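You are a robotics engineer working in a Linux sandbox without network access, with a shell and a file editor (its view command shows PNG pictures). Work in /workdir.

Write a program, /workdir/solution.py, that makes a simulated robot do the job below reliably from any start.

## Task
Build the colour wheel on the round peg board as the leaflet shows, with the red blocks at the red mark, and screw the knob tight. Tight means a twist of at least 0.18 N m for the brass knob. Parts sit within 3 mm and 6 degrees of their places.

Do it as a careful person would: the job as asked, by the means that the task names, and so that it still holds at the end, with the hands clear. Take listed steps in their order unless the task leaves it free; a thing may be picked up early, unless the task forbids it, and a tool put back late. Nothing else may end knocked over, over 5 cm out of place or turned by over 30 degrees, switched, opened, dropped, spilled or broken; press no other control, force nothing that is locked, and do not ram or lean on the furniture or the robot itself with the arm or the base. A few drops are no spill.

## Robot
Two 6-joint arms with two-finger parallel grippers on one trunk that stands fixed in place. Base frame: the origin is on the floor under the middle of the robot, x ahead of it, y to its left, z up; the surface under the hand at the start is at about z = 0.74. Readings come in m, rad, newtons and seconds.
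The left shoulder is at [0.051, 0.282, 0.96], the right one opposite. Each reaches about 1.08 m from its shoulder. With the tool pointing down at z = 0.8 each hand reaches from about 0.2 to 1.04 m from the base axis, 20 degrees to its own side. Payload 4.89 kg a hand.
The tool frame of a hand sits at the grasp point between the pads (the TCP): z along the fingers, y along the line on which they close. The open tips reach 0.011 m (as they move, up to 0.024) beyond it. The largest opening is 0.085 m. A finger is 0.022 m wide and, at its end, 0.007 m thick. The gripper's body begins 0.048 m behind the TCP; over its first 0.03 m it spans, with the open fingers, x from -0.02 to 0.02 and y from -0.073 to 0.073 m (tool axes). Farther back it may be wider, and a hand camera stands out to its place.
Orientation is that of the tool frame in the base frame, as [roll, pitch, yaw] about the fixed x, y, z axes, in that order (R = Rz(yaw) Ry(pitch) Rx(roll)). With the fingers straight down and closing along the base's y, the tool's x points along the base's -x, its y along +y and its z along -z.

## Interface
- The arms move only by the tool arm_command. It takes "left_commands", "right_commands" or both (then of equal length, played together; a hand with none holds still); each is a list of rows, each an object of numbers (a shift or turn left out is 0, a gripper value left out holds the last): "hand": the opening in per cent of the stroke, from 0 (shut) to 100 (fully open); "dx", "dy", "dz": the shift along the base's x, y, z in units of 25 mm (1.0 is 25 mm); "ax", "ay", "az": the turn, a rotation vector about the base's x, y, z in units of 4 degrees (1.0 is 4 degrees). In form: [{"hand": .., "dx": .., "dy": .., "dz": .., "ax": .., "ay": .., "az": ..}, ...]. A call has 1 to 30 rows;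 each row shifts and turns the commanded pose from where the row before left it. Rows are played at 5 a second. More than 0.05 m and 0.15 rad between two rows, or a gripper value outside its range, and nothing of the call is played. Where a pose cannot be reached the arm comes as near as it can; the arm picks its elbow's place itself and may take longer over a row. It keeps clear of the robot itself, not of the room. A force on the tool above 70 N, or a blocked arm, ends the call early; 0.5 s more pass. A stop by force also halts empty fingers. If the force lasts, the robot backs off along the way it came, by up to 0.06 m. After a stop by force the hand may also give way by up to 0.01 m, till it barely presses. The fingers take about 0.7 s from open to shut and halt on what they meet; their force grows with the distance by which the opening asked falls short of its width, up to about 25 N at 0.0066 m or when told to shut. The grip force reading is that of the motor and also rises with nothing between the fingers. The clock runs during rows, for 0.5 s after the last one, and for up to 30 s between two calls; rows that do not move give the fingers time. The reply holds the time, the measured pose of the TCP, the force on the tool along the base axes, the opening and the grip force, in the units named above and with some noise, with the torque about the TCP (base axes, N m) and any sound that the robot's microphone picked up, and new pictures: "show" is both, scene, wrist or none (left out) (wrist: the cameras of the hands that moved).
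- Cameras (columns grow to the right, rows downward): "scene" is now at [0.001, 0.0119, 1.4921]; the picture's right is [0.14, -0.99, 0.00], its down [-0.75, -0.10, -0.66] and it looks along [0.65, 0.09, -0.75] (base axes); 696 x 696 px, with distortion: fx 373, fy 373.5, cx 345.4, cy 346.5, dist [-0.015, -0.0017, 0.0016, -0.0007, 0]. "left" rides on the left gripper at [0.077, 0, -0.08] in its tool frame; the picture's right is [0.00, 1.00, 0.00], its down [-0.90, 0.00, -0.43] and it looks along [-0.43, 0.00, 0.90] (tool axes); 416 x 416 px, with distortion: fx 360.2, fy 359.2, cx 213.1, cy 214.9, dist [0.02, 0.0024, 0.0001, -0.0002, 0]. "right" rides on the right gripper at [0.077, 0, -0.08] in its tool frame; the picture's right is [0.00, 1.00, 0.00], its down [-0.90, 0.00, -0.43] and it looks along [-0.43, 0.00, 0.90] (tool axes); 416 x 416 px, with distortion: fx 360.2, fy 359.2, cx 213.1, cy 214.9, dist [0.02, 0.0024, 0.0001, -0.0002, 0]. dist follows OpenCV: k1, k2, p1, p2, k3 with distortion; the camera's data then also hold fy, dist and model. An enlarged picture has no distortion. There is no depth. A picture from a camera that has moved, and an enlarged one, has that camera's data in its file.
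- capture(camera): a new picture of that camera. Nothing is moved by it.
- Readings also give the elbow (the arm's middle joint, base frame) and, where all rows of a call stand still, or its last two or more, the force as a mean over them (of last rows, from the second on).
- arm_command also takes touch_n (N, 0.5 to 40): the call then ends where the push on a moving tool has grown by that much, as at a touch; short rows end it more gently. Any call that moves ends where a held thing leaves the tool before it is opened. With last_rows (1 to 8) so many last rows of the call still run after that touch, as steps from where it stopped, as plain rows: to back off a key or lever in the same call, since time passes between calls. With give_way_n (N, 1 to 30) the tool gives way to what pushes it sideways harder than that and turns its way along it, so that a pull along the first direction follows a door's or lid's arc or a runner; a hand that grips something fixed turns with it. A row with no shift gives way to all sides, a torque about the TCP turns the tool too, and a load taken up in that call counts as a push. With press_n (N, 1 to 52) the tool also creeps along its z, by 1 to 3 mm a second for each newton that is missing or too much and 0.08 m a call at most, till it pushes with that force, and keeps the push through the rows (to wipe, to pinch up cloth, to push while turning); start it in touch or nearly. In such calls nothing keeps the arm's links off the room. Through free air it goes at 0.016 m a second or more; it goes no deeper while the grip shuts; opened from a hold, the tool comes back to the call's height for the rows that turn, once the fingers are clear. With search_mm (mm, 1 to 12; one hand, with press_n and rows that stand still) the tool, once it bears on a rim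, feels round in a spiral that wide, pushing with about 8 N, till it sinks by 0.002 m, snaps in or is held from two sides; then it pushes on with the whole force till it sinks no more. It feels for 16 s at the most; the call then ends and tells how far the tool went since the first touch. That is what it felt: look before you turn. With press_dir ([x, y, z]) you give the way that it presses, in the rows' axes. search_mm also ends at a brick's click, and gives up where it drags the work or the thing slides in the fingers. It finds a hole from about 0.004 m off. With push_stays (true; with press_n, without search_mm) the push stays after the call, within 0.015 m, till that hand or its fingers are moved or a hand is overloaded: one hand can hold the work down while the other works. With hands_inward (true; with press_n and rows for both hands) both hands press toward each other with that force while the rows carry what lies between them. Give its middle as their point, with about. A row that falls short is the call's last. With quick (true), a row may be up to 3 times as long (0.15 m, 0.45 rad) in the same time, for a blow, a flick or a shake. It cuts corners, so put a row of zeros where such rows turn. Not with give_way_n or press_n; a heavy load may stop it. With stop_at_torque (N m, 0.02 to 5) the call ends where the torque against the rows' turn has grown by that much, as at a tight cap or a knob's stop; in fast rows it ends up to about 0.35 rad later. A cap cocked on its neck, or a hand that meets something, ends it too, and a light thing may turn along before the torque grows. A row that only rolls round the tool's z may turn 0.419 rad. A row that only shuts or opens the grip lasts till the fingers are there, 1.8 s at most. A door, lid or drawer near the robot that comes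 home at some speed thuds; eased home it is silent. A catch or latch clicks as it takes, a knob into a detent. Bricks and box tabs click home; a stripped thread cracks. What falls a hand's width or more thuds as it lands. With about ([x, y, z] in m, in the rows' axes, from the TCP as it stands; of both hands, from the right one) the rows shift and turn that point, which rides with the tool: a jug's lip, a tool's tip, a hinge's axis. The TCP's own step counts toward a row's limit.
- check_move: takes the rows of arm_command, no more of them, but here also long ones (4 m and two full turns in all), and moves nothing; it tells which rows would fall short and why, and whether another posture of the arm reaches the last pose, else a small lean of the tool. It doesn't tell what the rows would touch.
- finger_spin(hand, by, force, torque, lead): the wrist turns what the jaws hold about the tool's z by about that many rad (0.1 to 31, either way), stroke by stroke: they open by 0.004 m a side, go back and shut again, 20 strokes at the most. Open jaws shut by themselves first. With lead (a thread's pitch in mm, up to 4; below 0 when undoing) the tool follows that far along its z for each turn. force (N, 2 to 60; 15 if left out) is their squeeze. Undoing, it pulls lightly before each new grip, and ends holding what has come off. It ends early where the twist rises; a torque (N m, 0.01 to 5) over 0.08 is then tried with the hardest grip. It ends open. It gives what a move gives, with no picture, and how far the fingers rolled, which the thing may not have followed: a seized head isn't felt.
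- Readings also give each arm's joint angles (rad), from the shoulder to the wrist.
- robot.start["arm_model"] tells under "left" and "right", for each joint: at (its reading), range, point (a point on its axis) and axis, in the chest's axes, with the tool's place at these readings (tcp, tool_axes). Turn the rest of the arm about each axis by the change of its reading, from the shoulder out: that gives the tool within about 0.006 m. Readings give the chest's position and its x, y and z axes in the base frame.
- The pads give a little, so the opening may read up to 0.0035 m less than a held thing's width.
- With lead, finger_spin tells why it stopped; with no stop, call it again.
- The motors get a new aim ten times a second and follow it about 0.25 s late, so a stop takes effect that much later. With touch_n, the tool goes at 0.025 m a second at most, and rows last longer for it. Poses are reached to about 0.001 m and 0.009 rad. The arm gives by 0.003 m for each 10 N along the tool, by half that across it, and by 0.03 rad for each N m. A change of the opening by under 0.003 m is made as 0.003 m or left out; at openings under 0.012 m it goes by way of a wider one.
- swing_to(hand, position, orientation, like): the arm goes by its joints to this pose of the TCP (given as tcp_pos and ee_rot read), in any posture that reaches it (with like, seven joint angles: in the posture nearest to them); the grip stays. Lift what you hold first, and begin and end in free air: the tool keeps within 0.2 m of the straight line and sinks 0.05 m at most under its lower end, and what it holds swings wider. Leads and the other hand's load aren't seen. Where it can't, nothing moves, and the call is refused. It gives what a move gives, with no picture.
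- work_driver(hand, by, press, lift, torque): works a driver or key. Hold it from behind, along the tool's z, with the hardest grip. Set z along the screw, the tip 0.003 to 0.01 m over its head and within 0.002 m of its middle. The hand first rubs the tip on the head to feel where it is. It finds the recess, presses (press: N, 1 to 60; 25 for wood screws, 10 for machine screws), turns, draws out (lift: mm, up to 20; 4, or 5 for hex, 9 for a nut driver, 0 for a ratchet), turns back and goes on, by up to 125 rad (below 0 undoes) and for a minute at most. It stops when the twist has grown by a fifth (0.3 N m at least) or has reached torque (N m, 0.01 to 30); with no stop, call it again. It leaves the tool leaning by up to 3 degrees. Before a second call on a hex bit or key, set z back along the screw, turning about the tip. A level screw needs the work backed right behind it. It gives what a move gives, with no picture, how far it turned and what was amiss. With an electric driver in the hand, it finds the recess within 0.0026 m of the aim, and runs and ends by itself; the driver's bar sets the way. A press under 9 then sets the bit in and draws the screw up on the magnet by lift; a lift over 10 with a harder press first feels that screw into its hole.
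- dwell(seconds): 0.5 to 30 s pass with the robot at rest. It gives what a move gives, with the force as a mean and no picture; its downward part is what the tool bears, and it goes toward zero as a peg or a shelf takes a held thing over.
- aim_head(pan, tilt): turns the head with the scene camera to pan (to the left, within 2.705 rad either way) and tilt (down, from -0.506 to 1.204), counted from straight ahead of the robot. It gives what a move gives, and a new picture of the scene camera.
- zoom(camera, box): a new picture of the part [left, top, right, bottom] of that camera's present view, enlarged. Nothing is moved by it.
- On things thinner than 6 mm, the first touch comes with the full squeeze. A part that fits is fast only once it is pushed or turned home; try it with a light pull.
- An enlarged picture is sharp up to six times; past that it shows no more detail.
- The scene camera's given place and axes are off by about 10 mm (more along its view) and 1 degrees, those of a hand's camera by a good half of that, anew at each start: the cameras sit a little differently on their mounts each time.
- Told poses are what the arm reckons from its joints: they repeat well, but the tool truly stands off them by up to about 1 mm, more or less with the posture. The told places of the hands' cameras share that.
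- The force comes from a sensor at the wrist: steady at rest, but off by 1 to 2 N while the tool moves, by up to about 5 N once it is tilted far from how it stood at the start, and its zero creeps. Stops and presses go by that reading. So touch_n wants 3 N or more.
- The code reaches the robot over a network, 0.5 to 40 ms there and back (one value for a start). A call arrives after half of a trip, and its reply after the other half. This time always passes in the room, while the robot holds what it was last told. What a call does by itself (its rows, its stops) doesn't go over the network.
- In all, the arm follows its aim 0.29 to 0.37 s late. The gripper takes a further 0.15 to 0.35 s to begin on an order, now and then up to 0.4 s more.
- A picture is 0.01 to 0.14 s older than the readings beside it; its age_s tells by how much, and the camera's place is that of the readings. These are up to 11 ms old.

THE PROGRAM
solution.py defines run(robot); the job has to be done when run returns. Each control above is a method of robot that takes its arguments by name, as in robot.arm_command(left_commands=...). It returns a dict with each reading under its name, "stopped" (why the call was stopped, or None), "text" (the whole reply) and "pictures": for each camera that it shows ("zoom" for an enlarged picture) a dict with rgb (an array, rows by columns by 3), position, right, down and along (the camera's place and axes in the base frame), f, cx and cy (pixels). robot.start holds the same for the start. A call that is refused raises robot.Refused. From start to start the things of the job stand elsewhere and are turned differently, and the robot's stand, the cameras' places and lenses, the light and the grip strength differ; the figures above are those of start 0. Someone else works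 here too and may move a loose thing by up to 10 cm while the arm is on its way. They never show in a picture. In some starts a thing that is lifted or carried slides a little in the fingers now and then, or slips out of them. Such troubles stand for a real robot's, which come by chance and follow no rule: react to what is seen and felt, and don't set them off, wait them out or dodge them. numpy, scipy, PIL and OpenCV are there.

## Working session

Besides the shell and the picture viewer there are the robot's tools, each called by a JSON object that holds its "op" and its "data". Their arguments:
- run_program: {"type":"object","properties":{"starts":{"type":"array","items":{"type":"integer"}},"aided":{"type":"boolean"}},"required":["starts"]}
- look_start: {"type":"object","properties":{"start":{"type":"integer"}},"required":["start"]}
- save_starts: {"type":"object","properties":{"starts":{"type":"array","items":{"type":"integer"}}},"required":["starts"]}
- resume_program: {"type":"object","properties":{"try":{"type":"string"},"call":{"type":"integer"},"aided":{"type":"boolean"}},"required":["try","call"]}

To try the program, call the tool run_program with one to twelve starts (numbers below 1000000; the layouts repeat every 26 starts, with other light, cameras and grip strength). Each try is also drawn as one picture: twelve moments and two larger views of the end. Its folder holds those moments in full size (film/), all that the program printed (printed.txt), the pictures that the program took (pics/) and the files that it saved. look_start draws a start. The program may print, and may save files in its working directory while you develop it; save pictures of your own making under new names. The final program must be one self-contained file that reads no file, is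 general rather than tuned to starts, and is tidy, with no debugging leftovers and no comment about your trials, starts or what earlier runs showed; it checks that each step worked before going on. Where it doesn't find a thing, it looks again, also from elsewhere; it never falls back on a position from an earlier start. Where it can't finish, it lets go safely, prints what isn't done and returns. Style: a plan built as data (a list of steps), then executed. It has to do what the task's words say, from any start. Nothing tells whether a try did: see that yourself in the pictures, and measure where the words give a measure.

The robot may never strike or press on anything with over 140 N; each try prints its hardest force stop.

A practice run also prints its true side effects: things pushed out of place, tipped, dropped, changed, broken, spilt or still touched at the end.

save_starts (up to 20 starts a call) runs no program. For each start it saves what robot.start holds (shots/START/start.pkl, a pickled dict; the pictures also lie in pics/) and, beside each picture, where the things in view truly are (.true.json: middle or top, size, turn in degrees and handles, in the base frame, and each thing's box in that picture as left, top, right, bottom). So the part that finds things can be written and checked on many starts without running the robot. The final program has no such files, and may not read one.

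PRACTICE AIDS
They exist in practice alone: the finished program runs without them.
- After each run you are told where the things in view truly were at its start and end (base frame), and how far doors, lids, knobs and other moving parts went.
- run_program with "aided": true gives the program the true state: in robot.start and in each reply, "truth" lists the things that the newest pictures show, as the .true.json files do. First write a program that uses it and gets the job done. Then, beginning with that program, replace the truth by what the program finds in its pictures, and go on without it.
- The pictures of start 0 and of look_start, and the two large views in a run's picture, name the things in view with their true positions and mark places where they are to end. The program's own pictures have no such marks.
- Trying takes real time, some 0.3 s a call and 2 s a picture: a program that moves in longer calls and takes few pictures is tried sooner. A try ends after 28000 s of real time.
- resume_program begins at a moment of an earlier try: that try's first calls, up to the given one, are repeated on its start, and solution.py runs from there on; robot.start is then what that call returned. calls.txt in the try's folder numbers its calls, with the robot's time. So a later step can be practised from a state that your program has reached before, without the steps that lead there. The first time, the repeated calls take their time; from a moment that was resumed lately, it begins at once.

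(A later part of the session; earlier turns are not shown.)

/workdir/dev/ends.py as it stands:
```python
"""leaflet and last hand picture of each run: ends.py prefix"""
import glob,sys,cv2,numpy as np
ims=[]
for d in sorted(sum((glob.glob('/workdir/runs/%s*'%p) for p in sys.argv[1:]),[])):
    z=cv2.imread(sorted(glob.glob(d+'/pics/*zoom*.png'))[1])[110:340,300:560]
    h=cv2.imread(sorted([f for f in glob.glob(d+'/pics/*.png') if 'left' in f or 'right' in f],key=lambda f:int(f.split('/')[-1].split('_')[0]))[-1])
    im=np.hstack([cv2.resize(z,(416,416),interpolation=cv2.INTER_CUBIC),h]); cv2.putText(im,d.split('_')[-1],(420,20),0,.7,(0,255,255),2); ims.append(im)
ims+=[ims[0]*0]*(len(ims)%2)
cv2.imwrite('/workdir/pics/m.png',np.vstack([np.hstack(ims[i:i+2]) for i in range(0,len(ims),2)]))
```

{"op": "run_program", "data": {"starts": [130,131,132,133,134,135,136,137]}}

```text
start 130: the program ran to its end; ended at 817 s after 417 calls; force stops 0; side effects: none; picture: runs/032_start130/film.png
truly, at the start (base frame, m): round peg board middle [0.854, 0.179, 0.79], turned -88.0 degrees; deep red block middle [0.643, 0.291, 0.749], turned 172.0 degrees; deep orange block middle [0.736, 0.362, 0.749], turned 87.0 degrees; deep yellow block middle [0.927, 0.499, 0.749], turned -74.0 degrees; deep green block middle [0.841, 0.369, 0.749], turned -78.0 degrees; deep teal block middle [0.831, 0.511, 0.749], turned -77.0 degrees; deep blue block middle [0.67, 0.537, 0.749], turned -1.0 degrees; deep purple block middle [0.656, 0.41, 0.749], turned 135.0 degrees; deep pink block middle [0.967, 0.405, 0.749], turned -164.0 degrees; pale red block middle [0.98, -0.136, 0.755], turned 89.0 degrees; pale orange block middle [0.987, -0.044, 0.755],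 turned -126.0 degrees; pale yellow block middle [0.64, -0.121, 0.755], turned 95.0 degrees; pale green block middle [0.836, -0.115, 0.755], turned -109.0 degrees; pale teal block middle [0.878, -0.012, 0.755], turned -68.0 degrees; pale blue block middle [0.653, 0.135, 0.755], turned 87.0 degrees; pale purple block middle [0.705, 0.01, 0.755], turned -79.0 degrees
truly, at the end (base frame, m): round peg board middle [0.853, 0.18, 0.79], turned -88.0 degrees; deep red block middle [0.772, 0.178, 0.769], turned 92.0 degrees; deep orange block middle [0.797, 0.121, 0.769], turned 137.0 degrees; deep yellow block middle [0.856, 0.099, 0.769], turned -179.0 degrees; deep green block middle [0.913, 0.124, 0.769], turned -133.0 degrees; deep teal block middle [0.935, 0.183, 0.769], turned -88.0 degrees; deep blue block middle [0.909, 0.24, 0.769], turned -43.0 degrees; deep purple block middle [0.851, 0.262, 0.769], turned 2.0 degrees; deep pink block middle [0.794, 0.237, 0.769], turned 46.0 degrees; pale red block middle [0.807, 0.179, 0.775], turned 92.0 degrees; pale orange block middle [0.822, 0.147, 0.775], turned 137.0 degrees; pale yellow block middle [0.855, 0.134, 0.775], turned -178.0 degrees; pale green block middle [0.887, 0.149, 0.775], turned -133.0 degrees; pale teal block middle [0.9, 0.182, 0.775], turned -89.0 degrees; pale blue block middle [0.885, 0.214, 0.775], turned -43.0 degrees; pale purple block middle [0.852, 0.226, 0.775], turned 1.0 degrees
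fit the pale teal block: the fingers did not get round the pale teal block
The brass knob took a twist of 0.27 N m.
The wheel is built and the knob is tight.
cpu 32 s, robot 817 s, 417 calls

start 131: the program ran to its end; ended at 897 s after 521 calls; force stops 0; side effects: none; picture: runs/032_start131/film.png
truly, at the start (base frame, m): round peg board middle [0.852, 0.175, 0.79], turned -93.0 degrees; deep red block middle [0.653, 0.365, 0.749], turned -4.0 degrees; deep orange block middle [0.858, 0.42, 0.749], turned -88.0 degrees; deep yellow block middle [1.045, 0.53, 0.749], turned -7.0 degrees; deep green block middle [0.773, 0.372, 0.749], turned -164.0 degrees; deep teal block middle [0.85, 0.52, 0.749], turned 91.0 degrees; deep blue block middle [0.661, 0.465, 0.749], turned -116.0 degrees; deep purple block middle [0.755, 0.493, 0.749], turned -89.0 degrees; deep pink block middle [0.956, 0.401, 0.749], turned -179.0 degrees; pale red block middle [0.992, -0.111, 0.755], turned 70.0 degrees; pale orange block middle [0.94, -0.033, 0.755], turned -103.0 degrees; pale yellow block middle [0.638, -0.044, 0.755], turned 160.0 degrees; pale green block middle [0.731, -0.098, 0.755], turned -129.0 degrees; pale teal block middle [0.776, -0.025, 0.755], turned 91.0 degrees; pale blue block middle [0.718, -0.003, 0.755], turned 69.0 degrees; pale purple block middle [0.851, -0.001, 0.755], turned 12.0 degrees
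truly, at the end (base frame, m): round peg board middle [0.852, 0.174, 0.79], turned -93.0 degrees; deep red block middle [0.77, 0.179, 0.769], turned 87.0 degrees; deep orange block middle [0.791, 0.12, 0.769], turned 132.0 degrees; deep yellow block middle [0.847, 0.093, 0.769], turned 177.0 degrees; deep green block middle [0.906, 0.113, 0.769], turned -138.0 degrees; deep teal block middle [0.933, 0.17, 0.769], turned -93.0 degrees; deep blue block middle [0.912, 0.229, 0.769], turned -48.0 degrees; deep purple block middle [0.856, 0.256, 0.769], turned -3.0 degrees; deep pink block middle [0.797, 0.236, 0.769], turned 42.0 degrees; pale red block middle [0.806, 0.177, 0.775], turned 87.0 degrees; pale orange block middle [0.817, 0.144, 0.775], turned 132.0 degrees; pale yellow block middle [0.849, 0.129, 0.775], turned 177.0 degrees; pale green block middle [0.883, 0.14, 0.775], turned -137.0 degrees; pale teal block middle [0.898, 0.172, 0.775], turned -94.0 degrees; pale blue block middle [0.886, 0.205, 0.775], turned -48.0 degrees; pale purple block middle [0.854, 0.22, 0.775], turned -3.0 degrees
The brass knob took a twist of 0.31 N m.
The wheel is built and the knob is tight.
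cpu 42 s, robot 897 s, 521 calls

start 132: the program ran to its end; ended at 815 s after 397 calls; force stops 0; side effects: none; picture: runs/032_start132/film.png
truly, at the start (base frame, m): round peg board middle [0.839, 0.011, 0.79], turned -90.0 degrees; deep red block middle [0.657, 0.091, 0.749], turned -62.0 degrees; deep orange block middle [0.738, 0.209, 0.749], turned 21.0 degrees; deep yellow block middle [1.038, 0.324, 0.749], turned 144.0 degrees; deep green block middle [0.819, 0.22, 0.749], turned -93.0 degrees; deep teal block middle [0.85, 0.362, 0.749], turned -62.0 degrees; deep blue block middle [0.644, 0.283, 0.749], turned 173.0 degrees; deep purple block middle [0.75, 0.338, 0.749], turned -62.0 degrees; deep pink block middle [1.012, 0.22, 0.749], turned -139.0 degrees; pale red block middle [0.899, -0.303, 0.755], turned 123.0 degrees; pale orange block middle [0.942, -0.223, 0.755], turned 46.0 degrees; pale yellow block middle [0.631, -0.263, 0.755], turned 8.0 degrees; pale green block middle [0.696, -0.164, 0.755], turned -95.0 degrees; pale teal block middle [0.75, -0.194, 0.755], turned -97.0 degrees; pale blue block middle [0.655, -0.011, 0.755], turned -114.0 degrees; pale purple block middle [0.876, -0.179, 0.755], turned -91.0 degrees
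truly, at the end (base frame, m): round peg board middle [0.837, 0.015, 0.79], turned -91.0 degrees; deep red block middle [0.756, 0.017, 0.769], turned 89.0 degrees; deep orange block middle [0.778, -0.041, 0.769], turned 134.0 degrees; deep yellow block middle [0.835, -0.067, 0.769], turned 178.0 degrees; deep green block middle [0.893, -0.044, 0.769], turned -137.0 degrees; deep teal block middle [0.919, 0.013, 0.769], turned -92.0 degrees; deep blue block middle [0.897, 0.071, 0.769], turned -47.0 degrees; deep purple block middle [0.839, 0.097, 0.769], turned -2.0 degrees; deep pink block middle [0.781, 0.074, 0.769], turned 44.0 degrees; pale red block middle [0.791, 0.016, 0.775], turned 88.0 degrees; pale orange block middle [0.804, -0.017, 0.775], turned 133.0 degrees; pale yellow block middle [0.836, -0.031, 0.775], turned 179.0 degrees; pale green block middle [0.869, -0.018, 0.775], turned -137.0 degrees; pale teal block middle [0.883, 0.014, 0.775], turned -92.0 degrees; pale blue block middle [0.871, 0.047, 0.775], turned -47.0 degrees; pale purple block middle [0.839, 0.061, 0.775], turned -1.0 degrees
fit the deep teal block: the fingers did not get round the deep teal block
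The brass knob took a twist of 0.27 N m.
The wheel is built and the knob is tight.
cpu 31 s, robot 814 s, 397 calls

start 133: the program ran to its end; ended at 920 s after 532 calls; force stops 0; side effects: none; picture: runs/032_start133/film.png
truly, at the start (base frame, m): round peg board middle [0.907, 0.13, 0.79], turned -90.0 degrees; deep red block middle [0.7, 0.159, 0.749], turned 48.0 degrees; deep orange block middle [0.806, 0.316, 0.749], turned -99.0 degrees; deep yellow block middle [0.978, 0.477, 0.749], turned -107.0 degrees; deep green block middle [0.867, 0.322, 0.749], turned -85.0 degrees; deep teal block middle [0.898, 0.469, 0.749], turned -64.0 degrees; deep blue block middle [0.721, 0.369, 0.749], turned 34.0 degrees; deep purple block middle [0.791, 0.48, 0.749], turned -100.0 degrees; deep pink block middle [0.999, 0.345, 0.749], turned -5.0 degrees; pale red block middle [1.012, -0.153, 0.755], turned 97.0 degrees; pale orange block middle [0.967, -0.085, 0.755], turned -88.0 degrees; pale yellow block middle [0.661, -0.057, 0.755], turned -50.0 degrees; pale green block middle [0.825, -0.173, 0.755], turned -111.0 degrees; pale teal block middle [0.792, -0.074, 0.755], turned -79.0 degrees; pale blue block middle [0.725, 0.077, 0.755], turned -165.0 degrees; pale purple block middle [0.876, -0.091, 0.755], turned -107.0 degrees
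truly, at the end (base frame, m): round peg board middle [0.879, 0.137, 0.79], turned -89.0 degrees; deep red block middle [0.797, 0.136, 0.769], turned 91.0 degrees; deep orange block middle [0.821, 0.079, 0.769], turned 135.0 degrees; deep yellow block middle [0.88, 0.056, 0.769], turned -179.0 degrees; deep green block middle [0.938, 0.08, 0.769], turned -135.0 degrees; deep teal block middle [0.961, 0.139, 0.769], turned -89.0 degrees; deep blue block middle [0.936, 0.196, 0.769], turned -44.0 degrees; deep purple block middle [0.877, 0.219, 0.769], turned 1.0 degrees; deep pink block middle [0.82, 0.194, 0.769], turned 46.0 degrees; pale red block middle [0.833, 0.136, 0.775], turned 91.0 degrees; pale orange block middle [0.847, 0.104, 0.775], turned 136.0 degrees; pale yellow block middle [0.879, 0.09, 0.775], turned -179.0 degrees; pale green block middle [0.912, 0.105, 0.775], turned -134.0 degrees; pale teal block middle [0.925, 0.138, 0.775], turned -89.0 degrees; pale blue block middle [0.911, 0.17, 0.775], turned -45.0 degrees; pale purple block middle [0.878, 0.183, 0.775], turned 1.0 degrees
The brass knob took a twist of 0.27 N m.
The wheel is built and the knob is tight.
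cpu 48 s, robot 920 s, 532 calls

start 134: the program ran to its end; ended at 847 s after 453 calls; force stops 0; side effects: none; picture: runs/032_start134/film.png
truly, at the start (base frame, m): round peg board middle [0.877, 0.063, 0.79], turned -90.0 degrees; deep red block middle [0.694, 0.172, 0.749], turned -24.0 degrees; deep orange block middle [0.701, 0.272, 0.749], turned -65.0 degrees; deep yellow block middle [1.019, 0.358, 0.749], turned 2.0 degrees; deep green block middle [0.805, 0.267, 0.749], turned -89.0 degrees; deep teal block middle [0.884, 0.36, 0.749], turned -77.0 degrees; deep blue block middle [0.689, 0.405, 0.749], turned -133.0 degrees; deep purple block middle [0.807, 0.374, 0.749], turned -105.0 degrees; deep pink block middle [0.926, 0.259, 0.749], turned -27.0 degrees; pale red block middle [1.012, -0.209, 0.755], turned 137.0 degrees; pale orange block middle [0.989, -0.117, 0.755], turned 123.0 degrees; pale yellow block middle [0.725, -0.173, 0.755], turned 0.0 degrees; pale green block middle [0.815, -0.232, 0.755], turned -43.0 degrees; pale teal block middle [0.814, -0.099, 0.755], turned 94.0 degrees; pale blue block middle [0.725, -0.115, 0.755], turned -88.0 degrees; pale purple block middle [0.915, -0.132, 0.755], turned 3.0 degrees
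truly, at the end (base frame, m): round peg board middle [0.876, 0.062, 0.79], turned -90.0 degrees; deep red block middle [0.794, 0.062, 0.769], turned 90.0 degrees; deep orange block middle [0.818, 0.004, 0.769], turned 134.0 degrees; deep yellow block middle [0.876, -0.02, 0.769], turned 180.0 degrees; deep green block middle [0.934, 0.004, 0.769], turned -135.0 degrees; deep teal block middle [0.958, 0.062, 0.769], turned -89.0 degrees; deep blue block middle [0.934, 0.119, 0.769], turned -45.0 degrees; deep purple block middle [0.876, 0.144, 0.769], turned 0.0 degrees; deep pink block middle [0.818, 0.12, 0.769], turned 45.0 degrees; pale red block middle [0.83, 0.061, 0.775], turned 90.0 degrees; pale orange block middle [0.843, 0.029, 0.775], turned 135.0 degrees; pale yellow block middle [0.876, 0.015, 0.775], turned -180.0 degrees; pale green block middle [0.909, 0.029, 0.775], turned -135.0 degrees; pale teal block middle [0.922, 0.062, 0.775], turned -90.0 degrees; pale blue block middle [0.909, 0.094, 0.775], turned -45.0 degrees; pale purple block middle [0.875, 0.107, 0.775], turned 0.0 degrees
fit the deep yellow block: stopped in row 6 (left hand): the held thing left the tool; the commanded pose is now the measured one
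fit the brass knob: stopped in row 6 (left hand): the held thing left the tool; the commanded pose is now the measured one
The brass knob took a twist of 0.34 N m.
The wheel is built and the knob is tight.
cpu 36 s, robot 847 s, 453 calls

start 135: the program ran to its end; ended at 837 s after 418 calls; force stops 0; side effects: none; picture: runs/032_start135/film.png
truly, at the start (base frame, m): round peg board middle [0.862, 0.046, 0.79], turned 90.0 degrees; deep red block middle [0.668, 0.152, 0.749], turned 12.0 degrees; deep orange block middle [0.717, 0.243, 0.749], turned -103.0 degrees; deep yellow block middle [0.971, 0.328, 0.749], turned 32.0 degrees; deep green block middle [0.802, 0.229, 0.749], turned -93.0 degrees; deep teal block middle [0.876, 0.385, 0.749], turned -111.0 degrees; deep blue block middle [0.648, 0.375, 0.749], turned 16.0 degrees; deep purple block middle [0.745, 0.362, 0.749], turned -90.0 degrees; deep pink block middle [0.895, 0.221, 0.749], turned -164.0 degrees; pale red block middle [0.981, -0.179, 0.755], turned -76.0 degrees; pale orange block middle [0.891, -0.126, 0.755], turned -173.0 degrees; pale yellow block middle [0.7, -0.091, 0.755], turned 113.0 degrees; pale green block middle [0.681, -0.213, 0.755], turned 94.0 degrees; pale teal block middle [0.742, -0.194, 0.755], turned -80.0 degrees; pale blue block middle [0.702, -0.017, 0.755], turned -95.0 degrees; pale purple block middle [0.817, -0.167, 0.755], turned 97.0 degrees
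truly, at the end (base frame, m): round peg board middle [0.86, 0.046, 0.79], turned 90.0 degrees; deep red block middle [0.942, 0.046, 0.769], turned -90.0 degrees; deep orange block middle [0.919, 0.104, 0.769], turned -45.0 degrees; deep yellow block middle [0.861, 0.128, 0.769], turned 0.0 degrees; deep green block middle [0.803, 0.104, 0.769], turned 45.0 degrees; deep teal block middle [0.779, 0.046, 0.769], turned 90.0 degrees; deep blue block middle [0.803, -0.012, 0.769], turned 135.0 degrees; deep purple block middle [0.86, -0.035, 0.769], turned -180.0 degrees; deep pink block middle [0.918, -0.011, 0.769], turned -135.0 degrees; pale red block middle [0.906, 0.046, 0.775], turned -90.0 degrees; pale orange block middle [0.893, 0.079, 0.775], turned -45.0 degrees; pale yellow block middle [0.86, 0.093, 0.775], turned 0.0 degrees; pale green block middle [0.828, 0.079, 0.775], turned 45.0 degrees; pale teal block middle [0.814, 0.047, 0.775], turned 90.0 degrees; pale blue block middle [0.828, 0.013, 0.775], turned 135.0 degrees; pale purple block middle [0.86, 0.0, 0.775], turned 180.0 degrees
fit the deep red block: the fingers did not get round the deep red block
The brass knob took a twist of 0.31 N m.
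The wheel is built and the knob is tight.
cpu 32 s, robot 837 s, 418 calls

start 136: the program ran to its end; ended at 841 s after 428 calls; force stops 0; side effects: none; picture: runs/032_start136/film.png
truly, at the start (base frame, m): round peg board middle [0.858, 0.008, 0.79], turned -94.0 degrees; deep red block middle [0.65, 0.062, 0.749], turned -121.0 degrees; deep orange block middle [0.714, 0.204, 0.749], turned -50.0 degrees; deep yellow block middle [0.955, 0.327, 0.749], turned 171.0 degrees; deep green block middle [0.826, 0.241, 0.749], turned 162.0 degrees; deep teal block middle [0.838, 0.352, 0.749], turned -75.0 degrees; deep blue block middle [0.641, 0.311, 0.749], turned 60.0 degrees; deep purple block middle [0.757, 0.368, 0.749], turned 97.0 degrees; deep pink block middle [0.919, 0.235, 0.749], turned 97.0 degrees; pale red block middle [0.927, -0.237, 0.755], turned 154.0 degrees; pale orange block middle [0.937, -0.169, 0.755], turned -83.0 degrees; pale yellow block middle [0.69, -0.377, 0.755], turned -37.0 degrees; pale green block middle [0.751, -0.29, 0.755], turned -20.0 degrees; pale teal block middle [0.718, -0.211, 0.755], turned -37.0 degrees; pale blue block middle [0.66, -0.087, 0.755], turned 73.0 degrees; pale purple block middle [0.801, -0.168, 0.755], turned -85.0 degrees
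truly, at the end (base frame, m): round peg board middle [0.858, 0.008, 0.79], turned -94.0 degrees; deep red block middle [0.776, 0.014, 0.769], turned 86.0 degrees; deep orange block middle [0.796, -0.046, 0.769], turned 131.0 degrees; deep yellow block middle [0.852, -0.073, 0.769], turned 176.0 degrees; deep green block middle [0.911, -0.054, 0.769], turned -139.0 degrees; deep teal block middle [0.94, 0.002, 0.769], turned -94.0 degrees; deep blue block middle [0.919, 0.062, 0.769], turned -49.0 degrees; deep purple block middle [0.863, 0.09, 0.769], turned -4.0 degrees; deep pink block middle [0.804, 0.07, 0.769], turned 41.0 degrees; pale red block middle [0.812, 0.011, 0.775], turned 86.0 degrees; pale orange block middle [0.822, -0.022, 0.775], turned 131.0 degrees; pale yellow block middle [0.854, -0.038, 0.775], turned 176.0 degrees; pale green block middle [0.888, -0.027, 0.775], turned -139.0 degrees; pale teal block middle [0.904, 0.004, 0.775], turned -94.0 degrees; pale blue block middle [0.892, 0.038, 0.775], turned -50.0 degrees; pale purple block middle [0.861, 0.054, 0.775], turned -4.0 degrees
fit the deep teal block: the fingers did not get round the deep teal block
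The brass knob took a twist of 0.32 N m.
The wheel is built and the knob is tight.
cpu 34 s, robot 841 s, 428 calls

start 137: the program ran to its end; ended at 834 s after 431 calls; force stops 0; side effects: none; picture: runs/032_start137/film.png
truly, at the start (base frame, m): round peg board middle [0.85, 0.115, 0.79], turned 179.0 degrees; deep red block middle [0.673, 0.211, 0.749], turned -97.0 degrees; deep orange block middle [0.734, 0.335, 0.749], turned -80.0 degrees; deep yellow block middle [1.068, 0.373, 0.749], turned -95.0 degrees; deep green block middle [0.829, 0.333, 0.749], turned -39.0 degrees; deep teal block middle [0.872, 0.428, 0.749], turned 16.0 degrees; deep blue block middle [0.651, 0.446, 0.749], turned 112.0 degrees; deep purple block middle [0.747, 0.455, 0.749], turned -65.0 degrees; deep pink block middle [0.974, 0.33, 0.749], turned -72.0 degrees; pale red block middle [0.91, -0.181, 0.755], turned 40.0 degrees; pale orange block middle [0.914, -0.086, 0.755], turned -109.0 degrees; pale yellow block middle [0.692, -0.207, 0.755], turned 46.0 degrees; pale green block middle [0.76, -0.167, 0.755], turned -97.0 degrees; pale teal block middle [0.753, -0.05, 0.755], turned -82.0 degrees; pale blue block middle [0.65, -0.081, 0.755], turned -40.0 degrees; pale purple block middle [0.837, -0.154, 0.755], turned -86.0 degrees
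truly, at the end (base frame, m): round peg board middle [0.849, 0.115, 0.79], turned 179.0 degrees; deep red block middle [0.85, 0.196, 0.769], turned -1.0 degrees; deep orange block middle [0.792, 0.173, 0.769], turned 45.0 degrees; deep yellow block middle [0.767, 0.116, 0.769], turned 89.0 degrees; deep green block middle [0.791, 0.057, 0.769], turned 135.0 degrees; deep teal block middle [0.848, 0.033, 0.769], turned 180.0 degrees; deep blue block middle [0.906, 0.056, 0.769], turned -136.0 degrees; deep purple block middle [0.931, 0.113, 0.769], turned -91.0 degrees; deep pink block middle [0.908, 0.171, 0.769], turned -45.0 degrees; pale red block middle [0.85, 0.16, 0.775], turned -1.0 degrees; pale orange block middle [0.817, 0.147, 0.775], turned 45.0 degrees; pale yellow block middle [0.803, 0.115, 0.775], turned 89.0 degrees; pale green block middle [0.816, 0.082, 0.775], turned 135.0 degrees; pale teal block middle [0.848, 0.068, 0.775], turned 179.0 degrees; pale blue block middle [0.881, 0.081, 0.775], turned -136.0 degrees; pale purple block middle [0.895, 0.114, 0.775], turned -91.0 degrees
fit the pale red block: the fingers did not get round the pale red block
The brass knob took a twist of 0.26 N m.
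The wheel is built and the knob is tight.
cpu 33 s, robot 834 s, 431 calls
```

```bash
cd /workdir/dev; for s in 130 132 135 136 137; do echo == $s; grep -n -B5 -A5 "did not get round" ../runs/032_start$s/log.txt | cut -c1-210; done; python3 ends.py 032
```

```text
== 130
84-[261 394s]   insert True 0.3 mm F [0.0, 1.3, 0.6] aim-tool [ 0.25 -0.12  0.37] mm [0.08 0.01 0.05] deg
85-[264 397s]   board True [ 0.26 -0.2   0.14] mm [ 0.    0.   -0.12] deg sup 0.89 n 567
86-[264 397s]   seat pale green block True 1 sup 0.86 n 68 [-0.01  0.01  0.67 -0.42 -0.08  0.28]
87-[264 397s] TAKE pale teal block [876.94 -12.12 740.04] up+0 left +35/+0>+35/+0 w 32 to [0.9  0.18] cost 3 up+0
88-[272 414s]   lost pale teal block
89:[272 414s] PRINT fit the pale teal block: the fingers did not get round the pale teal block
90-[274 417s]   glimpse pale teal block [811.41 -23.76 768.89]
91-[280 423s] FOUND pale teal block 4 (array([810.65, -21.74, 755.54]), 'up+0')
92-[280 423s] TAKE pale teal block [810.65 -21.74 740.04] up+0 left +35/-0>+35/+0 w 32 to [0.9  0.18] cost 3 up+0
93-[288 436s]   hold True [-0.1   0.06  1.26] mm [ 0.02 -0.01  0.02] deg gap 0.032 sup 0.89
94-[288 436s]   board True [-0.59 -0.47  0.06] mm [ 0.    0.   -0.13] deg sup 0.95 n 293
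== 132
28-[121 186s]   insert True -1.0 mm F [-0.3, 0.1, -0.1] aim-tool [-0.01 -0.19  0.45] mm [-0.23 -0.    0.05] deg
29-[124 188s]   board True [-0.04 -0.02  0.25] mm [ 0.    0.   -0.18] deg sup 0.84 n 475
30-[124 188s]   seat deep green block True 1 sup 0.98 n 121 [-0.23 -0.36  1.44 -1.05 -0.57 -0.39]
31-[124 188s] TAKE deep teal block [850.51 361.69 740.07] up+0 left +25/+0>+25/+0 w 36 to [0.92 0.01] cost 3 up+0
32-[132 204s]   lost deep teal block
33:[132 204s] PRINT fit the deep teal block: the fingers did not get round the deep teal block
34-[134 205s]   glimpse deep teal block [852.85 294.09 753.45]
35-[140 211s] FOUND deep teal block 4 (array([852.69, 294.21, 749.07]), 'up+0')
36-[140 211s] TAKE deep teal block [852.69 294.21 740.07] up+0 left +25/+0>+25/+0 w 36 to [0.92 0.01] cost 3 up+0
37-[148 222s]   hold True [-0.06 -0.33 -0.59] mm [-0.03  0.01 -0.06] deg gap 0.0365 sup 1.00
38-[148 222s]   board True [0.17 0.09 0.64] mm [0.   0.   0.07] deg sup 0.84 n 217
== 135
1-[20 22s] CAL left [-2.27  1.96  1.71] mm [ 0.23  0.02 -0.63] deg board [862.36  46.47 759.56] 0.71 sup 0.83
2-[37 44s] CAL right [ 3.37  3.54 -2.93] mm [ 1.1  -0.27  0.14] deg board [862.45  45.99 759.66] 0.18 sup 0.73
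3-[38 52s]   astray right [-0.5 -1.5  0.3] mm [ 0.03 -0.11 -0.03] deg slack 349
4-[68 91s] TAKE deep red block [668.64 152.66 739.56] up+0 left -35/+0>-35/+0 w 36 to [0.94 0.05] cost 5 up+0
5-[75 102s]   lost deep red block
6:[75 102s] PRINT fit the deep red block: the fingers did not get round the deep red block
7-[77 104s]   glimpse deep red block [664.47  69.64 754.  ]
8-[83 110s] FOUND deep red block 4 (array([664.18,  68.59, 748.56]), 'up+0')
9-[83 110s] TAKE deep red block [664.18  68.59 739.56] up+0 left +35/+0>+35/+0 w 36 to [0.94 0.05] cost 6 up+0
10-[91 132s]   astray left [-1.04 -1.74 -0.37] mm [-0.04  0.06  0.14] deg slack 10
11-[92 132s]   hold True [ 0.3   1.23 -1.21] mm [-0.01 -0.01  0.02] deg gap 0.0363 sup 0.95
== 136
27-[134 200s]   insert True 0.3 mm F [3.3, 3.2, 2.2] aim-tool [-0.59  0.37 -0.06] mm [-0.03 -0.22 -0.  ] deg
28-[137 203s]   board True [-0.07  0.41 -0.35] mm [0.   0.   0.02] deg sup 0.71 n 335
29-[137 203s]   seat deep green block True 1 sup 0.93 n 107 [-0.13 -0.13 -1.08  0.88 -0.04  0.12]
30-[137 203s] TAKE deep teal block [837.37 352.5  739.86] up+0 left +0/+0>+0/+0 w 36 to [0.77 0.24] cost 4 up+0
31-[145 217s]   lost deep teal block
32:[145 217s] PRINT fit the deep teal block: the fingers did not get round the deep teal block
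33-[147 218s]   glimpse deep teal block [800.14 266.95 756.45]
34-[153 224s] FOUND deep teal block 4 (array([798.97, 265.73, 748.86]), 'up+0')
35-[153 224s] TAKE deep teal block [798.97 265.73 739.86] up+0 left -0/+0>+0/+0 w 36 to [0.77 0.24] cost 4 up+0
36-[161 238s]   hold True [-0.2   0.2  -0.75] mm [-0.44  0.03 -0.17] deg gap 0.0364 sup 1.00
37-[163 241s]   lost deep teal block
== 137
52-[189 283s]   insert True -0.2 mm F [-0.6, -0.4, 0.5] aim-tool [-0.15 -0.25 -0.04] mm [-0.05  0.11  0.1 ] deg
53-[192 286s]   board True [ 0.33 -0.02  0.23] mm [0. 0. 0.] deg sup 0.90 n 456
54-[192 286s]   seat deep pink block True 1 sup 1.00 n 105 [-0.04 -0.29 -0.07 -0.07 -0.26  0.47]
55-[192 286s] TAKE pale red block [ 908.73 -181.81  740.1 ] up+0 right -35/+0>-35/+0 w 32 to [0.85 0.16] cost 4 up+0
56-[200 301s]   lost pale red block
57:[200 301s] PRINT fit the pale red block: the fingers did not get round the pale red block
58-[202 303s]   glimpse pale red block [ 961.98 -137.01  758.95]
59-[208 309s] FOUND pale red block 4 (array([ 963.65, -135.74,  755.6 ]), 'up+0')
60-[208 309s] TAKE pale red block [ 963.65 -135.74  740.1 ] up+0 right -35/+0>-35/+0 w 32 to [0.85 0.16] cost 5 up+0
61-[209 314s]   astray right [-1.68  0.3  -0.36] mm [0.13 0.11 0.06] deg slack 144
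62-[216 324s]   hold True [-0.01 -2.84 -1.09] mm [ 0.03 -0.   -0.03] deg gap 0.032 sup 0.95
```

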